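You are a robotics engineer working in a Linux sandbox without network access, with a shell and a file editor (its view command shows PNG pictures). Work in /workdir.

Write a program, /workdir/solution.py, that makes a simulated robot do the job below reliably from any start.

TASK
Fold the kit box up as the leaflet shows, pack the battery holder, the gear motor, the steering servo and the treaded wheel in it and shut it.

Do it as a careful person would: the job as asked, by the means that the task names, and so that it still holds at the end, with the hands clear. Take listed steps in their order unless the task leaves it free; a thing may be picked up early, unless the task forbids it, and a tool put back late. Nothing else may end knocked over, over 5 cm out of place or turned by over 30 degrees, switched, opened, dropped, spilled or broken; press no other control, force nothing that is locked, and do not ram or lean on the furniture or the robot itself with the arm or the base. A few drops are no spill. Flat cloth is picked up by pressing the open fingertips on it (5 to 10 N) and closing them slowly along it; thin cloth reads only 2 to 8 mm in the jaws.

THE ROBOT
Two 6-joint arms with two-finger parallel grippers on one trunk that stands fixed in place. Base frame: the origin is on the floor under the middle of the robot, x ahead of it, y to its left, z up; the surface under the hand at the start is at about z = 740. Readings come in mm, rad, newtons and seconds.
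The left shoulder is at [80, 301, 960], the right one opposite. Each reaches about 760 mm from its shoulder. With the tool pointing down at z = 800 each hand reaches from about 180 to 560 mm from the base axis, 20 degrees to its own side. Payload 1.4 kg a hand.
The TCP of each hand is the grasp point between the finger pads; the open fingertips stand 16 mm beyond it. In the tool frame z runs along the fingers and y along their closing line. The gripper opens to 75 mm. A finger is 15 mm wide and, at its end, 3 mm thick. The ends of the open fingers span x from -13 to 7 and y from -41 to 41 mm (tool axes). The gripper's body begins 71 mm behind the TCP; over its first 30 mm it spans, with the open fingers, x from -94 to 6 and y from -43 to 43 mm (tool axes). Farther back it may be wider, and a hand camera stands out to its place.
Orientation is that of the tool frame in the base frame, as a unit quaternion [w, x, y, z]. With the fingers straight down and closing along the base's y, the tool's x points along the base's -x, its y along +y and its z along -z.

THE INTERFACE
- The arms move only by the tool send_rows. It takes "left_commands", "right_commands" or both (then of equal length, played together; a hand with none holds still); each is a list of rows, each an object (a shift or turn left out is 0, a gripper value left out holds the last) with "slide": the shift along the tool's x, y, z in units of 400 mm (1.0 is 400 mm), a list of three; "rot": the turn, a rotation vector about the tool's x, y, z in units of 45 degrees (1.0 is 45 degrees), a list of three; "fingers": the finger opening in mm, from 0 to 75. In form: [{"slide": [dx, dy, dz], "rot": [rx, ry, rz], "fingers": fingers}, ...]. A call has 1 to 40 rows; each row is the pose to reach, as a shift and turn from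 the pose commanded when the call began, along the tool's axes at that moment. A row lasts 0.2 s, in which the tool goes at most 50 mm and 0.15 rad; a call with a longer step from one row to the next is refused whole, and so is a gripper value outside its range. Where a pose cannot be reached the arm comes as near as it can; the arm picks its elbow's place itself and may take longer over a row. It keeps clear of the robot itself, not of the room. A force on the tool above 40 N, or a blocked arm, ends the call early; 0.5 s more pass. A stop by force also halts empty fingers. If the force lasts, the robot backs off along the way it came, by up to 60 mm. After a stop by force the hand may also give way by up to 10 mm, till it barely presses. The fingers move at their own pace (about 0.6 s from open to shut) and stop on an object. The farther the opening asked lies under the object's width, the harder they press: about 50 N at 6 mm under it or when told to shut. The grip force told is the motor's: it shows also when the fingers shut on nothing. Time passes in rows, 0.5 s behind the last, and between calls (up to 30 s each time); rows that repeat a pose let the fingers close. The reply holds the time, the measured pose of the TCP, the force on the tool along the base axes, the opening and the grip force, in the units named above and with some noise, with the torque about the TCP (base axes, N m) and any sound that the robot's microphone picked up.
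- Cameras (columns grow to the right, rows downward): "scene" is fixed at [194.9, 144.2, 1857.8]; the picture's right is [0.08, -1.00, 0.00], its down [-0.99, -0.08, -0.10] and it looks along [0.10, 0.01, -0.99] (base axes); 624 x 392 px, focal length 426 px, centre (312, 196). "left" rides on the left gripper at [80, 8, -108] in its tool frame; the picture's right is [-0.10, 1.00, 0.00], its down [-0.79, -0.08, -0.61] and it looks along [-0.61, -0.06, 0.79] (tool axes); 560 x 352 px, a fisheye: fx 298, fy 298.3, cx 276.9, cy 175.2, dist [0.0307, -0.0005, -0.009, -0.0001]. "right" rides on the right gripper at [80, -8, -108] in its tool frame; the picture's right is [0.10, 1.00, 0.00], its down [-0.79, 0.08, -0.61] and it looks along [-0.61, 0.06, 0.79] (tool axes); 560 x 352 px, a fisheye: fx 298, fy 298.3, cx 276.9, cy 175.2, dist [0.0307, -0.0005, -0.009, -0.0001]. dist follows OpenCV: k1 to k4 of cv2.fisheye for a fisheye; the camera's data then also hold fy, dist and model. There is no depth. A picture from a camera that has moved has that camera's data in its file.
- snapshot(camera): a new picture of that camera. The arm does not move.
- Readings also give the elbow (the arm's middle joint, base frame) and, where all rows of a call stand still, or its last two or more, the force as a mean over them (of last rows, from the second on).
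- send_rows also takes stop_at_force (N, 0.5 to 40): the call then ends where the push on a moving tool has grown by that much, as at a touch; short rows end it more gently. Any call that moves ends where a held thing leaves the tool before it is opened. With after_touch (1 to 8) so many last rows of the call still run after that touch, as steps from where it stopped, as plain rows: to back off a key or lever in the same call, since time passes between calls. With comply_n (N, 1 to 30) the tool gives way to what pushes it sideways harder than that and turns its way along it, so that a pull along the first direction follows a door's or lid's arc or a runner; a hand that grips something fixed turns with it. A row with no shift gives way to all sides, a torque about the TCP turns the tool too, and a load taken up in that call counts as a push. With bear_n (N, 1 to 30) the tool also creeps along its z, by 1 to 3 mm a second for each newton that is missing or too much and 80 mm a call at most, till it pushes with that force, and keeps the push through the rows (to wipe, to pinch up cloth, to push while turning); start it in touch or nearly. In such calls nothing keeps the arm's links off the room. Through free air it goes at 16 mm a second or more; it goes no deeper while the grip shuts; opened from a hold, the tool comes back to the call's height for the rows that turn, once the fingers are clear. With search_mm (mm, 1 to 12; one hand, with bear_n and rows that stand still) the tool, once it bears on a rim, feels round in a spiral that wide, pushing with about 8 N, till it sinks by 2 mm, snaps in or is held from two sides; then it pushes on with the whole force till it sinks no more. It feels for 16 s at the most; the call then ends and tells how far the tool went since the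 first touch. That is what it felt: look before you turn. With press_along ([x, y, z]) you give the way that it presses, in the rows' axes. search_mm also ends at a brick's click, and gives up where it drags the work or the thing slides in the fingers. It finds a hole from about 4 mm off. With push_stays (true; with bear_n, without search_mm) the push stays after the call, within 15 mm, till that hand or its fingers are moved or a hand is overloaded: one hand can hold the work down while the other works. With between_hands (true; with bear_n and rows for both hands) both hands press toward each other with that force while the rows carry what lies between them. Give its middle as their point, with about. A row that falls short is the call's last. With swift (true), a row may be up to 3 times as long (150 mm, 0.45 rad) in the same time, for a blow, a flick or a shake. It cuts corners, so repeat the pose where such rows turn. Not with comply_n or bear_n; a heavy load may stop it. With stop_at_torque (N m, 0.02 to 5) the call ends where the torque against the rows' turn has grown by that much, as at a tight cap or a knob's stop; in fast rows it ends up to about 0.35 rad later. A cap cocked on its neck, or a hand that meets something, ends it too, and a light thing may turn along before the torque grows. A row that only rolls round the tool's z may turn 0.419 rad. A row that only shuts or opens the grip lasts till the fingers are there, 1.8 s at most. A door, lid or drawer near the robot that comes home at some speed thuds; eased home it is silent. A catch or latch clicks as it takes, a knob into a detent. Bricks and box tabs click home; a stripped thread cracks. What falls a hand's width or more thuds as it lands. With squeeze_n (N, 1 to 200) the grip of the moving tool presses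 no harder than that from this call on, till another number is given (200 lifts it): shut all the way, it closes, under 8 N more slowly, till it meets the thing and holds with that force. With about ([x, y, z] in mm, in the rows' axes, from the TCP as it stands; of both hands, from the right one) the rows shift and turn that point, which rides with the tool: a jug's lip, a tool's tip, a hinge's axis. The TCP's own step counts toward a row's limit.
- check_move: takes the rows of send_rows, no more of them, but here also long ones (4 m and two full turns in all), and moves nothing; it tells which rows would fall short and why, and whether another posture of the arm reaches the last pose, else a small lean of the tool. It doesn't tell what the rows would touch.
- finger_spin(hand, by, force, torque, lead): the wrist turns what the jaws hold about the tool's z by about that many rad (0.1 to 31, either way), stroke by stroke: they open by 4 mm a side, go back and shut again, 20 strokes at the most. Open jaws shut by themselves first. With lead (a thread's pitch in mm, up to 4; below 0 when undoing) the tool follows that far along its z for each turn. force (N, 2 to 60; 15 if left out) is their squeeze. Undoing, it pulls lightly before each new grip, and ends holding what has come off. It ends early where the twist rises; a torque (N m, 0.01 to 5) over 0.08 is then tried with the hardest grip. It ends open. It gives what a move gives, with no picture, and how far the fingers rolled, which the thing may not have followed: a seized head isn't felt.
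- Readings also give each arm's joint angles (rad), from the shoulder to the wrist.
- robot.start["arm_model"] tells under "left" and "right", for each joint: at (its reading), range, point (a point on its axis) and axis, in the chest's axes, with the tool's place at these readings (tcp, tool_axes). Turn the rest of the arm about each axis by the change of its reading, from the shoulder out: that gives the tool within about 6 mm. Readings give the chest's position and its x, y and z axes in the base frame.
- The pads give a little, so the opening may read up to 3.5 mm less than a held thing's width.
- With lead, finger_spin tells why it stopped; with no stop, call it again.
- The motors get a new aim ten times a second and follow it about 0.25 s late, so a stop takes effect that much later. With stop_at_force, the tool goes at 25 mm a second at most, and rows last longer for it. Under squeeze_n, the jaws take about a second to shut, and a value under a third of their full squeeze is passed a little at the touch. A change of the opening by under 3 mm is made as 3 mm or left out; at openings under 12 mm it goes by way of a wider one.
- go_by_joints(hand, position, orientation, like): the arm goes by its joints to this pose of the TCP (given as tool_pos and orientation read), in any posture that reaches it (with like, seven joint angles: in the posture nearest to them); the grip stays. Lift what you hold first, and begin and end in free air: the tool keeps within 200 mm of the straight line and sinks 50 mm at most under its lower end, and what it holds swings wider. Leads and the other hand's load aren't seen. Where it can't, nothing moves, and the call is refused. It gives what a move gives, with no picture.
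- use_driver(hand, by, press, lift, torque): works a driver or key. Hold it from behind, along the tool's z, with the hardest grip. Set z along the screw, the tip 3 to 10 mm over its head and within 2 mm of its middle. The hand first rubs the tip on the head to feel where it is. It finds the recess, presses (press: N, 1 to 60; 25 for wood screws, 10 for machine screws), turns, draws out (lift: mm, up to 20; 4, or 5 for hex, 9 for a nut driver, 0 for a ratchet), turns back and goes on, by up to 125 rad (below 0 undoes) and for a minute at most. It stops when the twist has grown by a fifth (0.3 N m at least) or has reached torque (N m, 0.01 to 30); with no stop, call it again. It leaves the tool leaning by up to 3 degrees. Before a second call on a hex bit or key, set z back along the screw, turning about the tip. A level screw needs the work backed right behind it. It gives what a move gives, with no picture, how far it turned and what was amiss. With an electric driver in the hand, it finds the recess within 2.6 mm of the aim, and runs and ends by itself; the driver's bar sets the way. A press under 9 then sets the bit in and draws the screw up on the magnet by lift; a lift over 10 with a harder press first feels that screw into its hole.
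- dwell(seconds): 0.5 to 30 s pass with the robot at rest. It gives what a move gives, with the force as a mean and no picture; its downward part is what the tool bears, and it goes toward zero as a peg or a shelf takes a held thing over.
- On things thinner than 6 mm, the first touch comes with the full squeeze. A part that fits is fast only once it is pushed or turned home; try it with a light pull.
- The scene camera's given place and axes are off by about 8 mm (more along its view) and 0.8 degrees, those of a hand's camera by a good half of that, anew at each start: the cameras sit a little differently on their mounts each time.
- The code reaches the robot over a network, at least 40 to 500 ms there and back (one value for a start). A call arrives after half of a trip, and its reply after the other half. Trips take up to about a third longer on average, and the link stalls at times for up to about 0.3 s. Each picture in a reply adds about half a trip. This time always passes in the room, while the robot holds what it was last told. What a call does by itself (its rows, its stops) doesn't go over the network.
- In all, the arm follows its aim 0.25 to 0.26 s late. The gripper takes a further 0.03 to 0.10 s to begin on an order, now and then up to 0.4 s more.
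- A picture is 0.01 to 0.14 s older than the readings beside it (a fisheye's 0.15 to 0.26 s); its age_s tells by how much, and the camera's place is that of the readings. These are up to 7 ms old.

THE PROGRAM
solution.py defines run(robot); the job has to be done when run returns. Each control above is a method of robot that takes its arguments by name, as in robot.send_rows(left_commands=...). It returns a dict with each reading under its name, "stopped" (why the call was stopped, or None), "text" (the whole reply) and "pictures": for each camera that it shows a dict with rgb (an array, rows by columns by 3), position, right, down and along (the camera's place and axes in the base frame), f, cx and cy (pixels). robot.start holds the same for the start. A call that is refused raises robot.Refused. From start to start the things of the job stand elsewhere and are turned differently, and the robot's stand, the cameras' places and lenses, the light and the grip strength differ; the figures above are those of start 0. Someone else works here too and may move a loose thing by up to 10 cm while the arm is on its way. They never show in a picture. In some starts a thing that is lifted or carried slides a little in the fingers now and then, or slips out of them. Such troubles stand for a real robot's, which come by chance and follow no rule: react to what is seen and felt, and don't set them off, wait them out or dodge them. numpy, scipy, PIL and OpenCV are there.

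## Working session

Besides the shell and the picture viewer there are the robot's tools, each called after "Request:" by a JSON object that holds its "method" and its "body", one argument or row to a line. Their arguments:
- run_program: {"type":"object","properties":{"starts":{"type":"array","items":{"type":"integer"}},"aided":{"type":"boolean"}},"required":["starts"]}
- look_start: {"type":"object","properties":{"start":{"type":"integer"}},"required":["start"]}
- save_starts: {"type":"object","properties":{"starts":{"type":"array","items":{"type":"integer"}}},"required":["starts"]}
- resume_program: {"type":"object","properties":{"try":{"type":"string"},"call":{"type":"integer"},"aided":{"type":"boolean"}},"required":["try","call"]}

Start 0 reads:
time: 0.0
left_tool_pos: [299.3, 321.7, 951.2]
left_orientation: [-0.002, 0.005, 1.0, 0.003]
left_ft_force: [0.1, 0.4, -0.7]
left_ft_torque: [-0.01, 0.01, 0.01]
left_opening: 74.9
left_finger_force: 0.1
left_joint angles: [-0.072, 0.056, 0.0, 1.885, 1.206, 1.576, -0.082]
left_elbow: [94.1, 302.1, 1224.2]
right_tool_pos: [272.0, 2.4, 952.1]
right_orientation: [-0.002, -0.002, 1.0, 0.003]
right_ft_force: [-0.3, -0.1, -0.3]
right_ft_torque: [0.01, -0.01, 0.01]
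right_opening: 74.9
right_finger_force: 0.1
right_joint angles: [0.866, 0.485, 0.0, 1.328, 1.325, 1.564, 0.862]
right_elbow: [153.1, -191.0, 1193.1]
chest position: [-0.2, -0.0, 960.0]
chest axes: [[1.0, 0.0, 0.0], [0.0, 1.0, 0.0], [0.0, 0.0, 1.0]]
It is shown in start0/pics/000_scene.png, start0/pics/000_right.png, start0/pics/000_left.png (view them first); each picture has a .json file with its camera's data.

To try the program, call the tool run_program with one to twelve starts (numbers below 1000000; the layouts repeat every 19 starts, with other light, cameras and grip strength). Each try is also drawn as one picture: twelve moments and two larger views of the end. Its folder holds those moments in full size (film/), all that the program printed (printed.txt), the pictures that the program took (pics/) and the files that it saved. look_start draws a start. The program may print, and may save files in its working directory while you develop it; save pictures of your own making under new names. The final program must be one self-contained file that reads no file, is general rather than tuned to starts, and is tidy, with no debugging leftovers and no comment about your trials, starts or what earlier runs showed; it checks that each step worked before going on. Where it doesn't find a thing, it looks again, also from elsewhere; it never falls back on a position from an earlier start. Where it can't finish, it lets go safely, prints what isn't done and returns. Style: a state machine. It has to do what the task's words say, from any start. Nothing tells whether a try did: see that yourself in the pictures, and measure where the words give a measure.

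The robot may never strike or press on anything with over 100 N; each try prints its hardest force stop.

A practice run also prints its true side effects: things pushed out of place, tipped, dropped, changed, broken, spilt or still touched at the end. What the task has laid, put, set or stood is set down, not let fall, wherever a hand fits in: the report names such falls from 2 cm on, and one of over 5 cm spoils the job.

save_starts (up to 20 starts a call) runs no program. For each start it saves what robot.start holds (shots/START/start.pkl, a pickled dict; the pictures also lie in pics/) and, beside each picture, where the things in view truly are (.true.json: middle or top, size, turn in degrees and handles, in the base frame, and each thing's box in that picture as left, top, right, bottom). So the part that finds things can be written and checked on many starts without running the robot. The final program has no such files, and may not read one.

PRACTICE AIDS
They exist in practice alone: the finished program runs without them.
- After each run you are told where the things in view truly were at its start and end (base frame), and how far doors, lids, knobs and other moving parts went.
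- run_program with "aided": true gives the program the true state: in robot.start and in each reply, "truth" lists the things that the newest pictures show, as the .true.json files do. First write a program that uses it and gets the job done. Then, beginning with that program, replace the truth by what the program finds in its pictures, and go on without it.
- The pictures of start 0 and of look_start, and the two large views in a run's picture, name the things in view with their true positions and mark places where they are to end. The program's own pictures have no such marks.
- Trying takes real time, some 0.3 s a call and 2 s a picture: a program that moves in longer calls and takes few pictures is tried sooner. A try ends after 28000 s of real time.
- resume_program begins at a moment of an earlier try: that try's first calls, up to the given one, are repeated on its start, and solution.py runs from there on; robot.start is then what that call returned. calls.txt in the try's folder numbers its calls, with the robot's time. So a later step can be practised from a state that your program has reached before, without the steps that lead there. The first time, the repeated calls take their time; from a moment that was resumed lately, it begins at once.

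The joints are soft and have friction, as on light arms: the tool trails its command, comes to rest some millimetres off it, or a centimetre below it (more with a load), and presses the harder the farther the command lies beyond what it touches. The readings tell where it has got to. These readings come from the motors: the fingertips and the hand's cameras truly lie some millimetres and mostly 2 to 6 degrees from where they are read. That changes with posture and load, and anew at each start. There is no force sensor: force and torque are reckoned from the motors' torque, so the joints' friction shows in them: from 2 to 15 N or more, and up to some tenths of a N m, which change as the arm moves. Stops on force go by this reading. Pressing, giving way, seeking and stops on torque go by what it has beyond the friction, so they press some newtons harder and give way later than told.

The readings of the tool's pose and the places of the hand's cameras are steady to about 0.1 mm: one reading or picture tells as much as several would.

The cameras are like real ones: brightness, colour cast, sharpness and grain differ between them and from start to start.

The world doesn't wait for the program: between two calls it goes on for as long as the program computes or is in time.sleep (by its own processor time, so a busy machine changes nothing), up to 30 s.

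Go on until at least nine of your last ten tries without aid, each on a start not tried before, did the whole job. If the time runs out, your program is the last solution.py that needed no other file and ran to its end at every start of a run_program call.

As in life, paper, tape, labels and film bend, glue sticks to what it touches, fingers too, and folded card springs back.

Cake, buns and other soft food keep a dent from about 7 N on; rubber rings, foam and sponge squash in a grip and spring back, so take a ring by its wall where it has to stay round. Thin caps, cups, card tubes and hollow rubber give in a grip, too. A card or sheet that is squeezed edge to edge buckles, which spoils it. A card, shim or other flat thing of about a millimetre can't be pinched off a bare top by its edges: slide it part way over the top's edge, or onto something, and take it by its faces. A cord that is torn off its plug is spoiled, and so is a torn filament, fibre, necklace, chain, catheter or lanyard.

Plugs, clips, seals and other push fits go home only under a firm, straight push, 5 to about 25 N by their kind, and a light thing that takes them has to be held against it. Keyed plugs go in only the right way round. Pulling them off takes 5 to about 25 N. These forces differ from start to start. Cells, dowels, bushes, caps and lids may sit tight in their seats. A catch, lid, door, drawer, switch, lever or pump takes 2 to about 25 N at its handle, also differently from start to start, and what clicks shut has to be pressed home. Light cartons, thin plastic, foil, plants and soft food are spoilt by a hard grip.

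```bash
cd /workdir; ls -laR . | head -50; cat start0/pics/*.json; nproc; free -g; python3 -c "import cv2, scipy, numpy; print(cv2.__version__, scipy.__version__, numpy.__version__)"; pip list 2>/dev/null
```

```text
.:
total 16
drwxr-xr-x  4 agent agent 4096 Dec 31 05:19 .
drwxr-xr-x 22 root  root  4096 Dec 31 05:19 ..
drwxr-xr-x  2 agent agent 4096 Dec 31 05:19 pics
drwxr-xr-x  3 agent agent 4096 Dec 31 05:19 start0

./pics:
total 8
drwxr-xr-x 2 agent agent 4096 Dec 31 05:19 .
drwxr-xr-x 4 agent agent 4096 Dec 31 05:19 ..

./start0:
total 12
drwxr-xr-x 3 agent agent 4096 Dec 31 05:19 .
drwxr-xr-x 4 agent agent 4096 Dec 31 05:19 ..
drwxr-xr-x 2 agent agent 4096 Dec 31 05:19 pics

./start0/pics:
total 868
drwxr-xr-x 2 agent agent   4096 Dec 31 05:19 .
drwxr-xr-x 3 agent agent   4096 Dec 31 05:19 ..
-rw-r--r-- 1 agent agent    273 Jan  1  1970 000_left.json
-rw-r--r-- 1 agent agent 244971 Jan  1  1970 000_left.png
-rw-r--r-- 1 agent agent    271 Jan  1  1970 000_right.json
-rw-r--r-- 1 agent agent 239160 Jan  1  1970 000_right.png
-rw-r--r-- 1 agent agent    194 Jan  1  1970 000_scene.json
-rw-r--r-- 1 agent agent 376914 Jan  1  1970 000_scene.png
{"position": [219.1, 330.7, 1058.7], "right": [0.1088, 0.9941, 0.0048], "down": [0.7879, -0.0893, 0.6092], "along": [0.606, -0.0625, -0.7931], "f": 298.0, "cx": 276.9, "cy": 175.2, "fy": 298.3, "dist": [0.0307, -0.0005, -0.009, -0.0001], "model": "fisheye", "age_s": 0.224}{"position": [191.9, -7.3, 1060.8], "right": [-0.1013, 0.9948, 0.0069], "down": [0.7886, 0.076, 0.6102], "along": [0.6065, 0.0672, -0.7922], "f": 298.0, "cx": 276.9, "cy": 175.2, "fy": 298.3, "dist": [0.0307, -0.0005, -0.009, -0.0001], "model": "fisheye", "age_s": 0.192}{"position": [194.9, 144.2, 1857.8], "right": [0.0838, -0.9965, 0.0], "down": [-0.991, -0.0833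, -0.105], "along": [0.1046, 0.0088, -0.9945], "f": 426.1, "cx": 312.0, "cy": 196.0, "age_s": 0.109}2
               total        used        free      shared  buff/cache   available
Mem:               3           0           3           0           0           3
Swap:              0           0           0
4.12.0 1.16.1 2.3.5
```

View /workdir/start0/pics/000_scene.png

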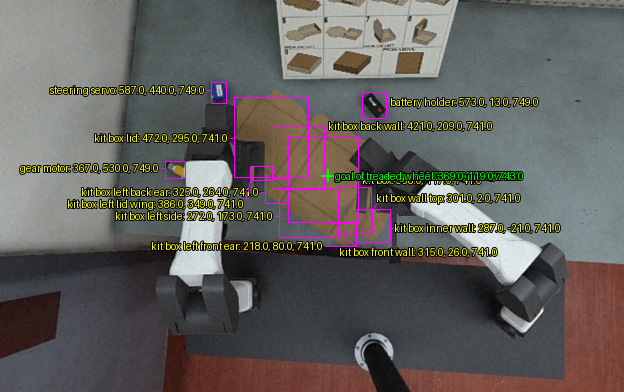

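View /workdir/start0/pics/000_right.png

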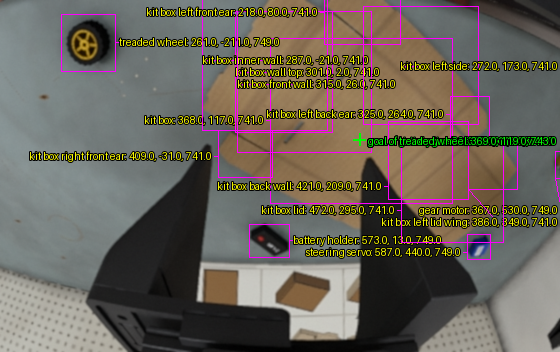

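View /workdir/start0/pics/000_left.png

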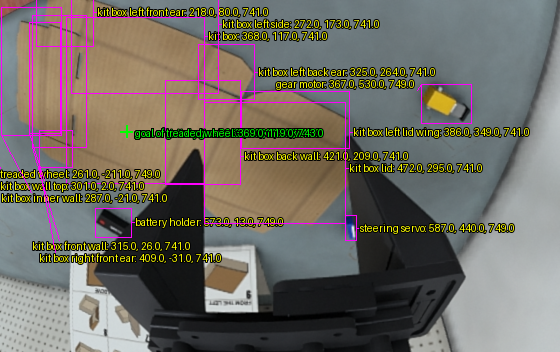

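Request:
{"method": "save_starts", "body": {
  "starts": [0,1,2,3,4,5,6,7,8,9,10,11,12,13,14,15,16,17,18]
}}

```text
shots/0: start.pkl, pics/000_scene.true.json, pics/000_right.true.json, pics/000_left.true.json
shots/1: start.pkl, pics/000_scene.true.json, pics/000_right.true.json, pics/000_left.true.json
shots/2: start.pkl, pics/000_scene.true.json, pics/000_right.true.json, pics/000_left.true.json
shots/3: start.pkl, pics/000_scene.true.json, pics/000_right.true.json, pics/000_left.true.json
shots/4: start.pkl, pics/000_scene.true.json, pics/000_right.true.json, pics/000_left.true.json
shots/5: start.pkl, pics/000_scene.true.json, pics/000_right.true.json, pics/000_left.true.json
shots/6: start.pkl, pics/000_scene.true.json, pics/000_right.true.json, pics/000_left.true.json
shots/7: start.pkl, pics/000_scene.true.json, pics/000_right.true.json, pics/000_left.true.json
shots/8: start.pkl, pics/000_scene.true.json, pics/000_right.true.json, pics/000_left.true.json
shots/9: start.pkl, pics/000_scene.true.json, pics/000_right.true.json, pics/000_left.true.json
shots/10: start.pkl, pics/000_scene.true.json, pics/000_right.true.json, pics/000_left.true.json
shots/11: start.pkl, pics/000_scene.true.json, pics/000_right.true.json, pics/000_left.true.json
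shots/12: start.pkl, pics/000_scene.true.json, pics/000_right.true.json, pics/000_left.true.json
shots/13: start.pkl, pics/000_scene.true.json, pics/000_right.true.json, pics/000_left.true.json
shots/14: start.pkl, pics/000_scene.true.json, pics/000_right.true.json, pics/000_left.true.json
shots/15: start.pkl, pics/000_scene.true.json, pics/000_right.true.json, pics/000_left.true.json
shots/16: start.pkl, pics/000_scene.true.json, pics/000_right.true.json, pics/000_left.true.json
shots/17: start.pkl, pics/000_scene.true.json, pics/000_right.true.json, pics/000_left.true.json
shots/18: start.pkl, pics/000_scene.true.json, pics/000_right.true.json, pics/000_left.true.json
```

```bash
cd /workdir; ls shots/0 shots/0/pics; python3 -c "
import json
for c in ['scene','right']:
    d=json.load(open(f'shots/0/pics/000_{c}.true.json'))
    print(type(d))
    if isinstance(d,dict):
        for k,v in d.items():
            if isinstance(v,list):
                for t in v: print(k,t)
            else: print(k,v)
    else:
        for t in d: print(t)
"
python3 -c "
import pickle
d=pickle.load(open('shots/0/start.pkl','rb'))
for k,v in d.items():
    if k=='pictures':
        for c,p in v.items(): print(c,{a:(b.shape if a=='rgb' else b) for a,b in p.items()})
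    else: print(k,v)
"
```

```text
shots/0:
pics
start.pkl

shots/0/pics:
000_left.json
000_left.png
000_left.true.json
000_right.json
000_right.png
000_right.true.json
000_scene.json
000_scene.png
000_scene.true.json
<class 'dict'>
time_s 0.0
things {'name': 'kit box', 'centre': [368.0, 117.0, 741.0], 'size': [173.0, 163.0, 3.0], 'yaw': -30.0, 'tilt': 0, 'foot_top_z': [740.0, 743.0], 'box': [288, 136, 358, 222]}
things {'name': 'battery holder', 'centre': [573.0, 13.0, 749.0], 'size': [64.0, 32.0, 18.0], 'yaw': -137.0, 'tilt': 0, 'foot_top_z': [740.0, 758.0], 'box': [362, 92, 386, 118]}
things {'name': 'kit box inside', 'top': [369.0, 119.0, 743.0], 'size': [146.0, 126.0], 'yaw': -30.0}
things {'name': 'gear motor', 'centre': [367.0, 530.0, 749.0], 'size': [65.0, 22.0, 19.0], 'yaw': 68.0, 'tilt': 0, 'foot_top_z': [740.0, 759.0], 'box': [165, 161, 185, 178]}
things {'name': 'steering servo', 'centre': [587.0, 440.0, 749.0], 'size': [54.0, 39.0, 19.0], 'yaw': 14.0, 'tilt': 0, 'foot_top_z': [740.0, 759.0], 'box': [211, 82, 226, 103]}
things {'name': 'treaded wheel', 'centre': [261.0, -211.0, 749.0], 'size': [50.0, 50.0, 18.0], 'yaw': 151.0, 'tilt': 0, 'foot_top_z': [740.0, 758.0]}
things {'name': 'kit box wall top', 'centre': [301.0, 2.0, 741.0], 'moves': 'turns', 'axis': [-0.86, 0.5, 0.0], 'pivot': [303.0, 5.0, 741.0], 'now': -0.0, 'shut_open': [90.0, 0.0], 'box': [355, 209, 372, 233]}
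things {'name': 'kit box inner wall', 'centre': [287.0, -21.0, 741.0], 'handles': [[279.0, -35.0, 741.0]], 'moves': 'turns', 'axis': [-0.86, 0.5, 0.0], 'pivot': [299.0, -1.0, 741.0], 'now': 0.0, 'shut_open': [90.0, 0.0], 'box': [357, 209, 390, 242]}
things {'name': 'kit box front wall', 'centre': [315.0, 26.0, 741.0], 'moves': 'turns', 'axis': [-0.86, 0.5, 0.0], 'pivot': [327.0, 47.0, 741.0], 'now': -0.0, 'shut_open': [90.0, 0.0], 'box': [339, 187, 371, 233]}
things {'name': 'kit box left back ear', 'centre': [325.0, 264.0, 741.0], 'handles': [[344.0, 277.0, 741.0]], 'moves': 'turns', 'axis': [0.86, -0.5, 0.0], 'pivot': [311.0, 241.0, 741.0], 'now': 0.0, 'shut_open': [90.0, 0.0], 'box': [265, 179, 288, 203]}
things {'name': 'kit box left front ear', 'centre': [218.0, 80.0, 741.0], 'handles': [[215.0, 55.0, 741.0]], 'moves': 'turns', 'axis': [-0.86, 0.5, 0.0], 'pivot': [232.0, 106.0, 741.0], 'now': -0.0, 'shut_open': [90.0, 0.0], 'box': [329, 223, 356, 246]}
things {'name': 'kit box left lid wing', 'centre': [386.0, 349.0, 741.0], 'handles': [[380.0, 365.0, 741.0]], 'moves': 'turns', 'axis': [0.5, 0.86, 0.0], 'pivot': [401.0, 337.0, 741.0], 'now': 0.0, 'shut_open': [90.0, 0.0], 'box': [250, 166, 272, 180]}
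things {'name': 'kit box right front ear', 'centre': [409.0, -31.0, 741.0], 'handles': [[394.0, -49.0, 741.0]], 'moves': 'turns', 'axis': [-0.86, 0.5, 0.0], 'pivot': [425.0, -6.0, 741.0], 'now': -0.0, 'shut_open': [90.0, 0.0]}
things {'name': 'kit box left side', 'centre': [272.0, 173.0, 741.0], 'moves': 'turns', 'axis': [0.5, 0.86, 0.0], 'pivot': [293.0, 161.0, 741.0], 'now': 0.0, 'shut_open': [90.0, 0.0], 'box': [279, 189, 338, 237]}
things {'name': 'kit box back wall', 'centre': [421.0, 209.0, 741.0], 'moves': 'turns', 'axis': [0.86, -0.5, 0.0], 'pivot': [409.0, 188.0, 741.0], 'now': -0.0, 'shut_open': [90.0, 0.0], 'box': [273, 126, 324, 188]}
things {'name': 'kit box lid', 'centre': [472.0, 295.0, 741.0], 'moves': 'turns', 'axis': [0.86, -0.5, 0.0], 'pivot': [433.0, 229.0, 741.0], 'now': 0.0, 'shut_open': [90.0, 0.0], 'box': [234, 97, 308, 177]}
<class 'dict'>
time_s 0.0
things {'name': 'kit box', 'centre': [368.0, 117.0, 741.0], 'size': [173.0, 163.0, 3.0], 'yaw': -30.0, 'tilt': 0, 'foot_top_z': [740.0, 743.0], 'box': [270, 38, 452, 203]}
things {'name': 'battery holder', 'centre': [573.0, 13.0, 749.0], 'size': [64.0, 32.0, 18.0], 'yaw': -137.0, 'tilt': 0, 'foot_top_z': [740.0, 758.0], 'box': [249, 224, 289, 257]}
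things {'name': 'kit box inside', 'top': [369.0, 119.0, 743.0], 'size': [146.0, 126.0], 'yaw': -30.0}
things {'name': 'gear motor', 'centre': [367.0, 530.0, 749.0], 'size': [65.0, 22.0, 19.0], 'yaw': 68.0, 'tilt': 0, 'foot_top_z': [740.0, 759.0], 'box': [555, 151, 576, 178]}
things {'name': 'steering servo', 'centre': [587.0, 440.0, 749.0], 'size': [54.0, 39.0, 19.0], 'yaw': 14.0, 'tilt': 0, 'foot_top_z': [740.0, 759.0], 'box': [467, 234, 490, 259]}
things {'name': 'treaded wheel', 'centre': [261.0, -211.0, 749.0], 'size': [50.0, 50.0, 18.0], 'yaw': 151.0, 'tilt': 0, 'foot_top_z': [740.0, 758.0], 'box': [61, 14, 115, 71]}
things {'name': 'kit box wall top', 'centre': [301.0, 2.0, 741.0], 'moves': 'turns', 'axis': [-0.86, 0.5, 0.0], 'pivot': [303.0, 5.0, 741.0], 'now': -0.0, 'shut_open': [90.0, 0.0], 'box': [235, 11, 332, 132]}
things {'name': 'kit box inner wall', 'centre': [287.0, -21.0, 741.0], 'handles': [[279.0, -35.0, 741.0]], 'moves': 'turns', 'axis': [-0.86, 0.5, 0.0], 'pivot': [299.0, -1.0, 741.0], 'now': 0.0, 'shut_open': [90.0, 0.0], 'box': [202, -12, 327, 130]}
things {'name': 'kit box front wall', 'centre': [315.0, 26.0, 741.0], 'moves': 'turns', 'axis': [-0.86, 0.5, 0.0], 'pivot': [327.0, 47.0, 741.0], 'now': -0.0, 'shut_open': [90.0, 0.0], 'box': [237, 11, 371, 152]}
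things {'name': 'kit box left back ear', 'centre': [325.0, 264.0, 741.0], 'handles': [[344.0, 277.0, 741.0]], 'moves': 'turns', 'axis': [0.86, -0.5, 0.0], 'pivot': [311.0, 241.0, 741.0], 'now': 0.0, 'shut_open': [90.0, 0.0], 'box': [450, 96, 489, 144]}
things {'name': 'kit box left front ear', 'centre': [218.0, 80.0, 741.0], 'handles': [[215.0, 55.0, 741.0]], 'moves': 'turns', 'axis': [-0.86, 0.5, 0.0], 'pivot': [232.0, 106.0, 741.0], 'now': -0.0, 'shut_open': [90.0, 0.0], 'box': [324, -21, 400, 44]}
things {'name': 'kit box left lid wing', 'centre': [386.0, 349.0, 741.0], 'handles': [[380.0, 365.0, 741.0]], 'moves': 'turns', 'axis': [0.5, 0.86, 0.0], 'pivot': [401.0, 337.0, 741.0], 'now': 0.0, 'shut_open': [90.0, 0.0], 'box': [468, 139, 517, 189]}
things {'name': 'kit box right front ear', 'centre': [409.0, -31.0, 741.0], 'handles': [[394.0, -49.0, 741.0]], 'moves': 'turns', 'axis': [-0.86, 0.5, 0.0], 'pivot': [425.0, -6.0, 741.0], 'now': -0.0, 'shut_open': [90.0, 0.0], 'box': [218, 130, 272, 177]}
things {'name': 'kit box left side', 'centre': [272.0, 173.0, 741.0], 'moves': 'turns', 'axis': [0.5, 0.86, 0.0], 'pivot': [293.0, 161.0, 741.0], 'now': 0.0, 'shut_open': [90.0, 0.0], 'box': [363, 6, 478, 124]}
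things {'name': 'kit box back wall', 'centre': [421.0, 209.0, 741.0], 'moves': 'turns', 'axis': [0.86, -0.5, 0.0], 'pivot': [409.0, 188.0, 741.0], 'now': -0.0, 'shut_open': [90.0, 0.0], 'box': [388, 121, 468, 199]}
things {'name': 'kit box lid', 'centre': [472.0, 295.0, 741.0], 'moves': 'turns', 'axis': [0.86, -0.5, 0.0], 'pivot': [433.0, 229.0, 741.0], 'now': 0.0, 'shut_open': [90.0, 0.0], 'box': [401, 143, 503, 242]}
stopped None
text time: 0.0
left_tool_pos: [299.3, 321.7, 951.2]
left_orientation: [-0.002, 0.005, 1.0, 0.003]
left_ft_force: [0.1, 0.4, -0.7]
left_ft_torque: [-0.01, 0.01, 0.01]
left_opening: 74.9
left_finger_force: 0.1
left_joint angles: [-0.072, 0.056, 0.0, 1.885, 1.206, 1.576, -0.082]
left_elbow: [94.1, 302.1, 1224.2]
right_tool_pos: [272.0, 2.4, 952.1]
right_orientation: [-0.002, -0.002, 1.0, 0.003]
right_ft_force: [-0.3, -0.1, -0.3]
right_ft_torque: [0.01, -0.01, 0.01]
right_opening: 74.9
right_finger_force: 0.1
right_joint angles: [0.866, 0.485, 0.0, 1.328, 1.325, 1.564, 0.862]
right_elbow: [153.1, -191.0, 1193.1]
chest position: [-0.2, -0.0, 960.0]
chest axes: [[1.0, 0.0, 0.0], [0.0, 1.0, 0.0], [0.0, 0.0, 1.0]]
time 0.0
left_tool_pos [299.3, 321.7, 951.2]
left_orientation [-0.002, 0.005, 1.0, 0.003]
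left_ft_force [0.1, 0.4, -0.7]
left_ft_torque [-0.01, 0.01, 0.01]
left_opening 74.9
left_finger_force 0.1
left_joint angles [-0.072, 0.056, 0.0, 1.885, 1.206, 1.576, -0.082]
left_elbow [94.1, 302.1, 1224.2]
right_tool_pos [272.0, 2.4, 952.1]
right_orientation [-0.002, -0.002, 1.0, 0.003]
right_ft_force [-0.3, -0.1, -0.3]
right_ft_torque [0.01, -0.01, 0.01]
right_opening 74.9
right_finger_force 0.1
right_joint angles [0.866, 0.485, 0.0, 1.328, 1.325, 1.564, 0.862]
right_elbow [153.1, -191.0, 1193.1]
chest position [-0.2, -0.0, 960.0]
chest axes [[1.0, 0.0, 0.0], [0.0, 1.0, 0.0], [0.0, 0.0, 1.0]]
scene {'position': array([ 194.9,  144.2, 1857.8]), 'right': array([ 0.0838, -0.9965,  0.    ]), 'down': array([-0.991 , -0.0833, -0.105 ]), 'along': array([ 0.1046,  0.0088, -0.9945]), 'f': 426.1, 'cx': 312.0, 'cy': 196.0, 'age_s': 0.109, 'rgb': (392, 624, 3)}
right {'position': array([ 191.9,   -7.3, 1060.8]), 'right': array([-0.1013,  0.9948,  0.0069]), 'down': array([0.7886, 0.076 , 0.6102]), 'along': array([ 0.6065,  0.0672, -0.7922]), 'f': 298.0, 'cx': 276.9, 'cy': 175.2, 'fy': 298.3, 'dist': array([ 0.0307, -0.0005, -0.009 , -0.0001]), 'model': 'fisheye', 'age_s': 0.192, 'rgb': (352, 560, 3)}
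left {'position': array([ 219.1,  330.7, 1058.7]), 'right': array([0.1088, 0.9941, 0.0048]), 'down': array([ 0.7879, -0.0893,  0.6092]), 'along': array([ 0.606 , -0.0625, -0.7931]), 'f': 298.0, 'cx': 276.9, 'cy': 175.2, 'fy': 298.3, 'dist': array([ 0.0307, -0.0005, -0.009 , -0.0001]), 'model': 'fisheye', 'age_s': 0.224, 'rgb': (352, 560, 3)}
arm_model {'left': {'at': [-0.07121, 0.05498, 0.0, 1.88426, 1.2055, 1.57638, -0.08238], 'range': [[-2.58309, 3.01942], [-1.53589, 2.05949], [0.0, 0.0], [0.03491, 3.05433], [-1.53589, 1.53589], [0.03491, 3.10669], [-2.05949, 2.05949]], 'point': [[60.0, 300.0, -40.9], [80.0, 301.4, 0.0], [80.0, 301.4, 0.0], [94.4, 302.4, 263.6], [344.0, 320.2, 231.3], [383.1, 323.0, 157.2], [343.6, 320.4, 122.0]], 'axis': [[0.0, 0.0, -1.0], [-0.0711, 0.9975, 0.0], [0.0, 0.0, 0.0], [-0.0711, 0.9975, 0.0], [-0.0711, 0.9975, 0.0], [0.9975, 0.0711, -0.0031], [0.0035, -0.0053, 1.0]], 'slides': [False, False, False, False, False, False, False], 'tcp': [299.1, 321.6, -8.8], 'tool_axes': [[-0.9999, 0.0112, 0.0036], [0.0113, 0.9999, 0.0053], [-0.0035, 0.0053, -1.0]]}, 'right': {'at': [0.86568, 0.48607, 0.0, 1.32889, 1.32401, 1.56416, 0.86184], 'range': [[-2.58309, 3.01942], [-1.53589, 2.05949], [0.0, 0.0], [0.03491, 3.05433], [-1.53589, 1.53589], [0.03491, 3.10669], [-2.05949, 2.05949]], 'point': [[60.0, -300.0, -40.9], [72.9, -284.8, 0.0], [72.9, -284.8, 0.0], [152.9, -190.8, 233.4], [316.3, 1.2, 232.4], [342.1, 31.5, 158.6], [316.4, 1.6, 123.1]], 'axis': [[0.0, 0.0, 1.0], [-0.7616, 0.6481, 0.0], [0.0, 0.0, 0.0], [-0.7616, 0.6481, 0.0], [-0.7616, 0.6481, 0.0], [-0.6481, -0.7616, -0.0027], [-0.0034, 0.0063, -1.0]], 'slides': [False, False, False, False, False, False, False], 'tcp': [271.9, 2.3, -7.7], 'tool_axes': [[-1.0, -0.0038, 0.0033], [-0.0038, 1.0, 0.0064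], [-0.0034, 0.0063, -1.0]]}}
```

```bash
cd /workdir; mkdir -p view; cat > mont.py <<'E'
import pickle, numpy as np, cv2
ims=[]
for s in range(19):
    d=pickle.load(open(f'shots/{s}/start.pkl','rb'))
    im=np.ascontiguousarray(d['pictures']['scene']['rgb'][:,:,::-1])
    cv2.putText(im,str(s),(5,25),0,0.8,(0,255,255),2)
    ims.append(im)
ims.append(ims[0]*0)
for k in range(0,19,6):
    sub=ims[k:k+6]
    while len(sub)<6: sub.append(ims[0]*0)
    cv2.imwrite(f'view/m{k//6}.png',np.vstack([np.hstack(sub[i:i+2]) for i in (0,2,4)]))
E
python3 mont.py
```

```text
(no output)
```

View /workdir/view/m0.png

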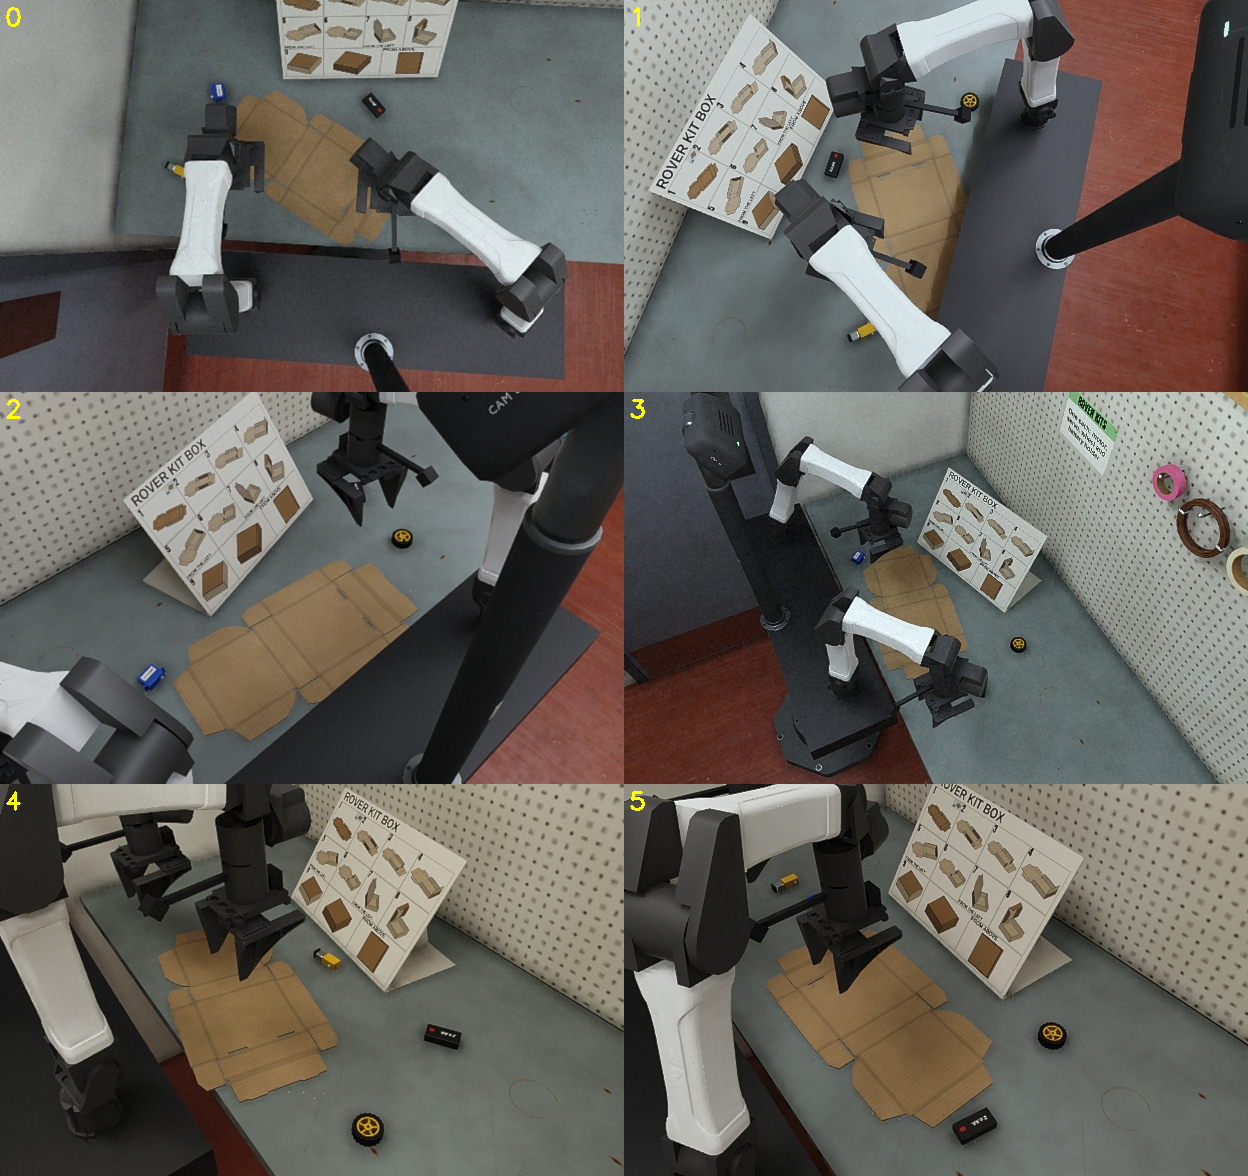

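View /workdir/view/m1.png

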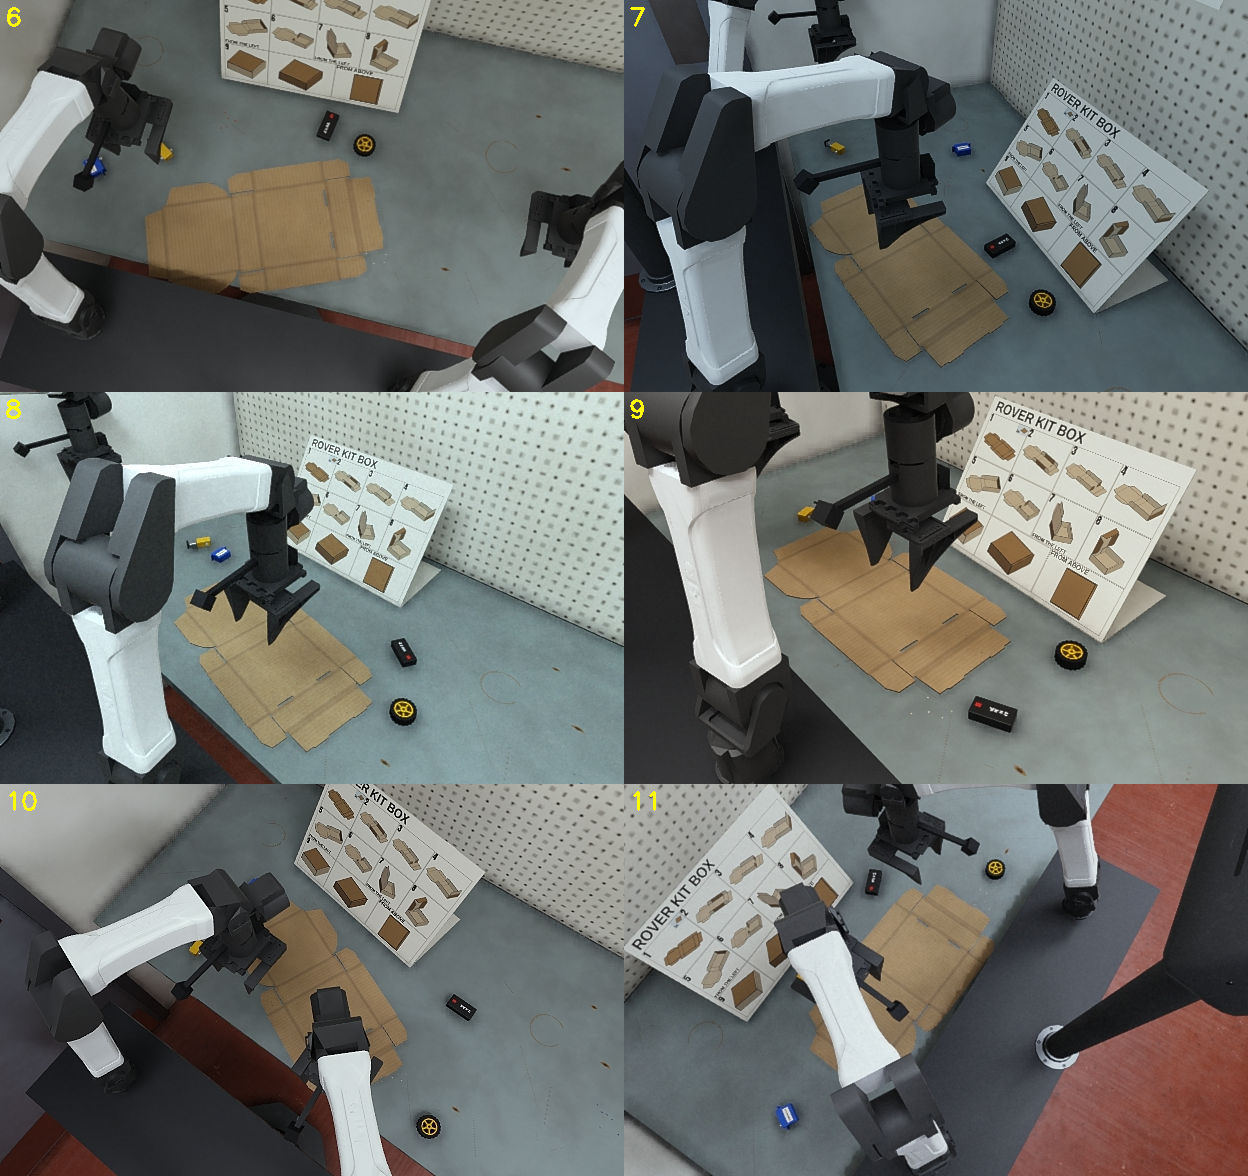

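View /workdir/view/m2.png

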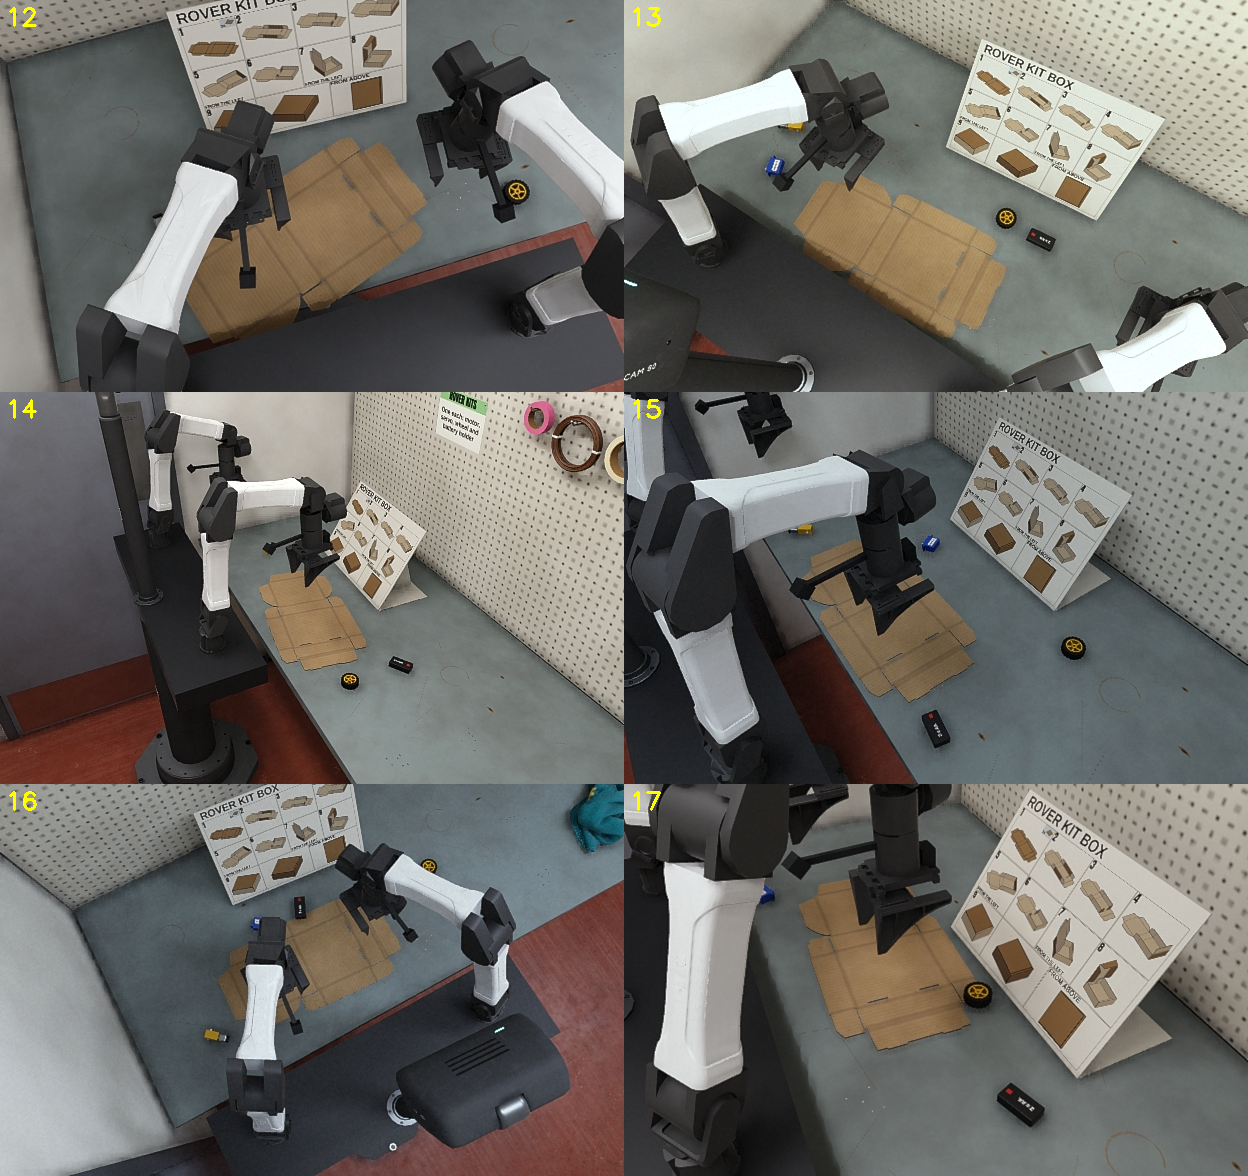

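```bash
cd /workdir; cat > tab.py <<'E'
import pickle, json, numpy as np
for s in range(19):
    d=pickle.load(open(f'shots/{s}/start.pkl','rb'))
    T={}
    for c in ['scene','left','right']:
        for t in json.load(open(f'shots/{s}/pics/000_{c}.true.json'))['things']: T[t['name']]=t
    b=T['kit box']
    print(s,'box',b['centre'],b['size'],b['yaw'],T['kit box inside']['size'],'| cam',d['pictures']['scene']['position'].round(),d['pictures']['scene']['f'],'| chest',d['chest position'],'L',np.round(d['left_tool_pos']),'R',np.round(d['right_tool_pos']))
    print('     ',[(n[:5],[int(v) for v in T[n]['centre'][:2]],int(T[n]['yaw']),[int(v) for v in T[n]['size']]) for n in ['battery holder','gear motor','steering servo','treaded wheel'] if n in T], [n for n in T if not n.startswith('kit box') and n not in ['battery holder','gear motor','steering servo','treaded wheel']])
    if s in (2,6,5):
        y=np.radians(b['yaw']);R=np.array([[np.cos(y),-np.sin(y),0],[np.sin(y),np.cos(y),0],[0,0,1]])
        for n,t in T.items():
            if 'pivot' in t:
                f=lambda p:(R.T@(np.array(p)-b['centre'])).round(0)[:2]
                print('          ',n,'c',f(t['centre']),'piv',f(t['pivot']),'ax',(R.T@t['axis']).round(1),[f(h) for h in t.get('handles',[])],t['shut_open'])
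E
python3 tab.py
```

```text
0 box [368.0, 117.0, 741.0] [173.0, 163.0, 3.0] -30.0 [146.0, 126.0] | cam [ 195.  144. 1858.] 426.1 | chest [-0.2, -0.0, 960.0] L [299. 322. 951.] R [272.   2. 952.]
      [('batte', [573, 13], -137, [64, 32, 18]), ('gear ', [367, 530], 68, [65, 22, 19]), ('steer', [587, 440], 14, [54, 39, 19]), ('tread', [261, -211], 151, [50, 50, 18])] []
1 box [306.0, -58.0, 741.0] [173.0, 163.0, 3.0] 33.0 [146.0, 126.0] | cam [ 182.  176. 1764.] 421.4 | chest [-0.1, 0.1, 959.9] L [307. 132. 999.] R [ 305. -133.  989.]
      [('batte', [518, -86], -89, [64, 32, 18]), ('gear ', [324, 287], 41, [65, 22, 19]), ('steer', [413, 170], 109, [54, 39, 19]), ('tread', [225, -349], 178, [50, 50, 18])] []
2 box [323.0, -131.0, 741.0] [173.0, 163.0, 3.0] -7.0 [146.0, 126.0] | cam [-127.  307. 1685.] 538.5 | chest [-0.1, 0.0, 959.9] L [296. 411. 950.] R [ 314. -238. 1013.]
      [('batte', [563, -464], 145, [64, 32, 18]), ('gear ', [315, 368], 47, [65, 22, 19]), ('steer', [460, 205], 104, [54, 39, 19]), ('tread', [378, -428], 46, [50, 50, 18])] []
           kit box front wall c [  -0. -106.] piv [ -0. -82.] ax [-1. -0.  0.] [] [90.0, 0.0]
           kit box wall top c [   0. -133.] piv [  -0. -130.] ax [-1. -0.  0.] [] [90.0, 0.0]
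           kit box inner wall c [  -0. -160.] piv [  -0. -137.] ax [-1. -0.  0.] [array([   0., -176.])] [90.0, 0.0]
           kit box right front ear c [ 111. -107.] piv [111. -78.] ax [-1. -0.  0.] [array([ 107., -130.])] [90.0, 0.0]
           kit box left front ear c [-111. -108.] piv [-111.  -78.] ax [-1. -0.  0.] [array([-101., -130.])] [90.0, 0.0]
           kit box right side c [111.  -0.] piv [87. -0.] ax [ 0. -1.  0.] [] [90.0, 0.0]
           kit box left side c [-111.   -1.] piv [-87.  -1.] ax [-0.  1.  0.] [] [90.0, 0.0]
           kit box lid flap c [ -1. 302.] piv [ -0. 282.] ax [1. 0. 0.] [array([ -0., 314.])] [90.0, 0.0]
           kit box back wall c [ -1. 106.] piv [ 0. 82.] ax [1. 0. 0.] [] [90.0, 0.0]
           kit box right back ear c [110. 105.] piv [111.  78.] ax [1. 0. 0.] [array([105., 126.])] [90.0, 0.0]
3 box [357.0, -132.0, 741.0] [173.0, 163.0, 3.0] -9.0 [146.0, 126.0] | cam [ 1.00e+00 -9.92e+02  2.24e+03] 538.5 | chest [-0.0, 0.0, 960.0] L [271.  42. 953.] R [ 220. -509. 1004.]
      [('batte', [438, -417], 53, [64, 32, 18]), ('gear ', [441, 262], -70, [65, 22, 19]), ('steer', [284, 199], -140, [54, 39, 19]), ('tread', [612, -343], 178, [50, 50, 18])] []
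4 box [373.0, -151.0, 741.0] [173.0, 163.0, 3.0] -11.0 [146.0, 126.0] | cam [  61. -767. 1428.] 496.1 | chest [-0.1, -0.0, 960.1] L [269.  45. 952.] R [ 292. -264.  999.]
      [('batte', [637, -412], 123, [64, 32, 18]), ('gear ', [601, -103], 98, [65, 22, 19]), ('steer', [600, 260], 34, [54, 39, 19]), ('tread', [394, -480], -176, [50, 50, 18])] []
5 box [409.0, -2.0, 742.0] [173.0, 163.0, 3.0] -179.0 [146.0, 126.0] | cam [ 110. -629. 1486.] 503.5 | chest [0.1, -0.1, 960.0] L [ 305.  135. 1007.] R [ 312. -116.  958.]
      [('batte', [398, -366], 170, [64, 32, 18]), ('gear ', [461, 406], -178, [65, 22, 19]), ('steer', [490, 295], -8, [54, 39, 19]), ('tread', [624, -322], 85, [50, 50, 18])] []
           kit box right back ear c [112. 105.] piv [112.  78.] ax [ 1. -0.  0.] [array([107., 125.])] [90.0, 0.0]
           kit box right lid wing c [102. 209.] piv [ 84. 207.] ax [-0. -1.  0.] [array([116., 220.])] [90.0, 0.0]
           kit box back wall c [  1. 106.] piv [ 0. 82.] ax [ 1. -0.  0.] [] [90.0, 0.0]
           kit box right side c [111.   0.] piv [87. -1.] ax [-0. -1.  0.] [] [90.0, 0.0]
           kit box lid c [  2. 206.] piv [  1. 130.] ax [ 1. -0.  0.] [] [90.0, 0.0]
           kit box right front ear c [ 110. -108.] piv [112. -79.] ax [-1.  0.  0.] [array([ 106., -131.])] [90.0, 0.0]
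           kit box wall top c [  -0. -133.] piv [  -0. -129.] ax [-1.  0.  0.] [] [90.0, 0.0]
           kit box inner wall c [  -1. -160.] piv [  -0. -136.] ax [-1.  0.  0.] [array([  -1., -175.])] [90.0, 0.0]
           kit box front wall c [   0. -106.] piv [ -0. -81.] ax [-1.  0.  0.] [] [90.0, 0.0]
           kit box lid flap c [  2. 302.] piv [  2. 283.] ax [ 1. -0.  0.] [array([  2., 315.])] [90.0, 0.0]
6 box [349.0, -22.0, 741.0] [173.0, 163.0, 3.0] 22.0 [146.0, 126.0] | cam [ 164. -103. 1830.] 504.5 | chest [-0.0, 0.1, 960.0] L [369. 276. 952.] R [ 360. -474.  954.]
      [('batte', [587, -40], -9, [64, 32, 18]), ('gear ', [445, 316], 58, [65, 22, 19]), ('steer', [370, 442], -134, [54, 39, 19]), ('tread', [561, -131], 112, [50, 50, 18])] []
           kit box right lid wing c [ 99. 210.] piv [ 80. 207.] ax [ 0. -1.  0.] [array([113., 221.])] [90.0, 0.0]
           kit box lid flap c [ -2. 302.] piv [ -2. 282.] ax [1. 0. 0.] [array([ -2., 315.])] [90.0, 0.0]
           kit box lid c [ -1. 206.] piv [ -0. 130.] ax [1. 0. 0.] [] [90.0, 0.0]
           kit box right back ear c [110. 106.] piv [111.  79.] ax [1. 0. 0.] [array([105., 127.])] [90.0, 0.0]
           kit box back wall c [ -0. 106.] piv [-0. 82.] ax [1. 0. 0.] [] [90.0, 0.0]
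           kit box left lid wing c [-102.  209.] piv [-83. 206.] ax [-0.  1.  0.] [array([-115.,  219.])] [90.0, 0.0]
           kit box right side c [111.   0.] piv [87.  1.] ax [ 0. -1.  0.] [] [90.0, 0.0]
           kit box left back ear c [-111.  104.] piv [-111.   77.] ax [1. 0. 0.] [array([-102.,  125.])] [90.0, 0.0]
           kit box inner wall c [   1. -160.] piv [   1. -136.] ax [-1. -0.  0.] [array([   1., -175.])] [90.0, 0.0]
           kit box left front ear c [-109. -108.] piv [-111.  -79.] ax [-1. -0.  0.] [array([ -99., -131.])] [90.0, 0.0]
7 box [386.0, -74.0, 741.0] [173.0, 163.0, 3.0] 17.0 [146.0, 126.0] | cam [ 224. -598. 1473.] 433.0 | chest [-0.0, 0.0, 960.0] L [312. 539. 954.] R [ 308. -126.  974.]
      [('batte', [578, -62], -168, [64, 32, 18]), ('gear ', [306, 424], 121, [65, 22, 19]), ('steer', [638, 294], -3, [54, 39, 19]), ('tread', [590, -221], 167, [50, 50, 18])] []
8 box [416.0, -180.0, 741.0] [173.0, 163.0, 3.0] -10.0 [146.0, 126.0] | cam [  17. -619. 1469.] 438.8 | chest [-0.0, -0.1, 960.0] L [370. 457. 951.] R [ 330. -214.  952.]
      [('batte', [605, -352], -123, [64, 32, 18]), ('gear ', [567, 303], 147, [65, 22, 19]), ('steer', [572, 213], 2, [54, 39, 19]), ('tread', [482, -431], 70, [50, 50, 18])] []
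9 box [418.0, -112.0, 742.0] [173.0, 163.0, 3.0] 1.0 [146.0, 126.0] | cam [ -16. -680. 1358.] 538.5 | chest [-0.0, 0.1, 960.3] L [259.  82. 994.] R [ 315. -237.  957.]
      [('batte', [367, -378], 114, [64, 32, 18]), ('gear ', [481, 283], 23, [65, 22, 19]), ('steer', [623, 207], 88, [54, 39, 19]), ('tread', [544, -383], -37, [50, 50, 18])] []
10 box [446.0, 37.0, 741.0] [173.0, 163.0, 3.0] -24.0 [146.0, 126.0] | cam [ 202. -100. 1787.] 449.7 | chest [0.1, -0.0, 959.8] L [342. 200. 978.] R [268. -55. 952.]
      [('batte', [640, -201], 88, [64, 32, 18]), ('gear ', [403, 413], 2, [65, 22, 19]), ('steer', [606, 405], -2, [54, 39, 19]), ('tread', [363, -279], 70, [50, 50, 18])] []
11 box [316.0, -47.0, 741.0] [173.0, 163.0, 3.0] -5.0 [146.0, 126.0] | cam [  90.  230. 1778.] 448.6 | chest [-0.1, -0.0, 960.0] L [307. 135. 990.] R [ 360. -161.  952.]
      [('batte', [518, -151], 113, [64, 32, 18]), ('gear ', [518, 145], 96, [65, 22, 19]), ('steer', [361, 411], -29, [54, 39, 19]), ('tread', [278, -344], -60, [50, 50, 18])] []
12 box [337.0, -42.0, 741.0] [173.0, 163.0, 3.0] 18.0 [146.0, 126.0] | cam [ 133.   41. 1776.] 522.8 | chest [-0.0, 0.0, 959.8] L [318.  99. 953.] R [ 306. -248.  952.]
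      [('batte', [459, -412], 19, [64, 32, 18]), ('gear ', [417, 288], 4, [65, 22, 19]), ('steer', [457, 182], 153, [54, 39, 19]), ('tread', [284, -417], 36, [50, 50, 18])] []
13 box [306.0, -70.0, 741.0] [173.0, 163.0, 3.0] 5.0 [146.0, 126.0] | cam [  97. -226. 1823.] 470.3 | chest [-0.0, -0.2, 960.0] L [307. 132. 998.] R [ 339. -514.  952.]
      [('batte', [505, -280], 95, [64, 32, 18]), ('gear ', [423, 422], 116, [65, 22, 19]), ('steer', [307, 381], 22, [54, 39, 19]), ('tread', [506, -183], -101, [50, 50, 18])] []
14 box [403.0, -221.0, 741.0] [173.0, 163.0, 3.0] -10.0 [146.0, 126.0] | cam [ -185. -1409.  1821.] 538.5 | chest [0.2, -0.0, 960.1] L [304. 384. 951.] R [ 328. -287. 1000.]
      [('batte', [546, -496], -58, [64, 32, 18]), ('gear ', [461, 276], 38, [65, 22, 19]), ('steer', [556, 225], -118, [54, 39, 19]), ('tread', [383, -488], 47, [50, 50, 18])] []
15 box [433.0, -92.0, 741.0] [173.0, 163.0, 3.0] 1.0 [146.0, 126.0] | cam [ 155. -683. 1534.] 451.0 | chest [0.2, 0.1, 960.1] L [358. 477. 952.] R [ 328. -219.  972.]
      [('batte', [367, -353], 80, [64, 32, 18]), ('gear ', [383, 347], 145, [65, 22, 19]), ('steer', [647, 94], 30, [54, 39, 19]), ('tread', [714, -365], 68, [50, 50, 18])] []
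16 box [412.0, -56.0, 741.0] [173.0, 163.0, 3.0] -3.0 [146.0, 126.0] | cam [  52.  178. 2144.] 513.6 | chest [0.0, -0.1, 959.8] L [306. 135. 972.] R [ 360. -159.  952.]
      [('batte', [567, -41], -25, [64, 32, 18]), ('gear ', [350, 334], -133, [65, 22, 19]), ('steer', [577, 83], 57, [54, 39, 19]), ('tread', [495, -430], 10, [50, 50, 18])] []
17 box [401.0, 50.0, 741.0] [173.0, 163.0, 3.0] -3.0 [146.0, 126.0] | cam [ 146. -663. 1406.] 538.5 | chest [-0.0, -0.0, 959.9] L [283. 176. 997.] R [324. -84. 953.]
      [('batte', [462, -311], 110, [64, 32, 18]), ('gear ', [498, 189], 62, [65, 22, 19]), ('steer', [234, 377], -71, [54, 39, 19]), ('tread', [510, -88], 166, [50, 50, 18])] []
18 box [513.0, 57.0, 741.0] [173.0, 163.0, 3.0] 15.0 [146.0, 126.0] | cam [ 169.  -32. 1907.] 425.4 | chest [-0.0, -0.2, 960.1] L [ 252.  477. 1020.] R [ 361. -157.  952.]
      [('batte', [694, -358], 42, [64, 32, 18]), ('gear ', [471, 306], 48, [65, 22, 19]), ('steer', [614, 319], 90, [54, 39, 19]), ('tread', [297, -175], 145, [50, 50, 18])] []
```

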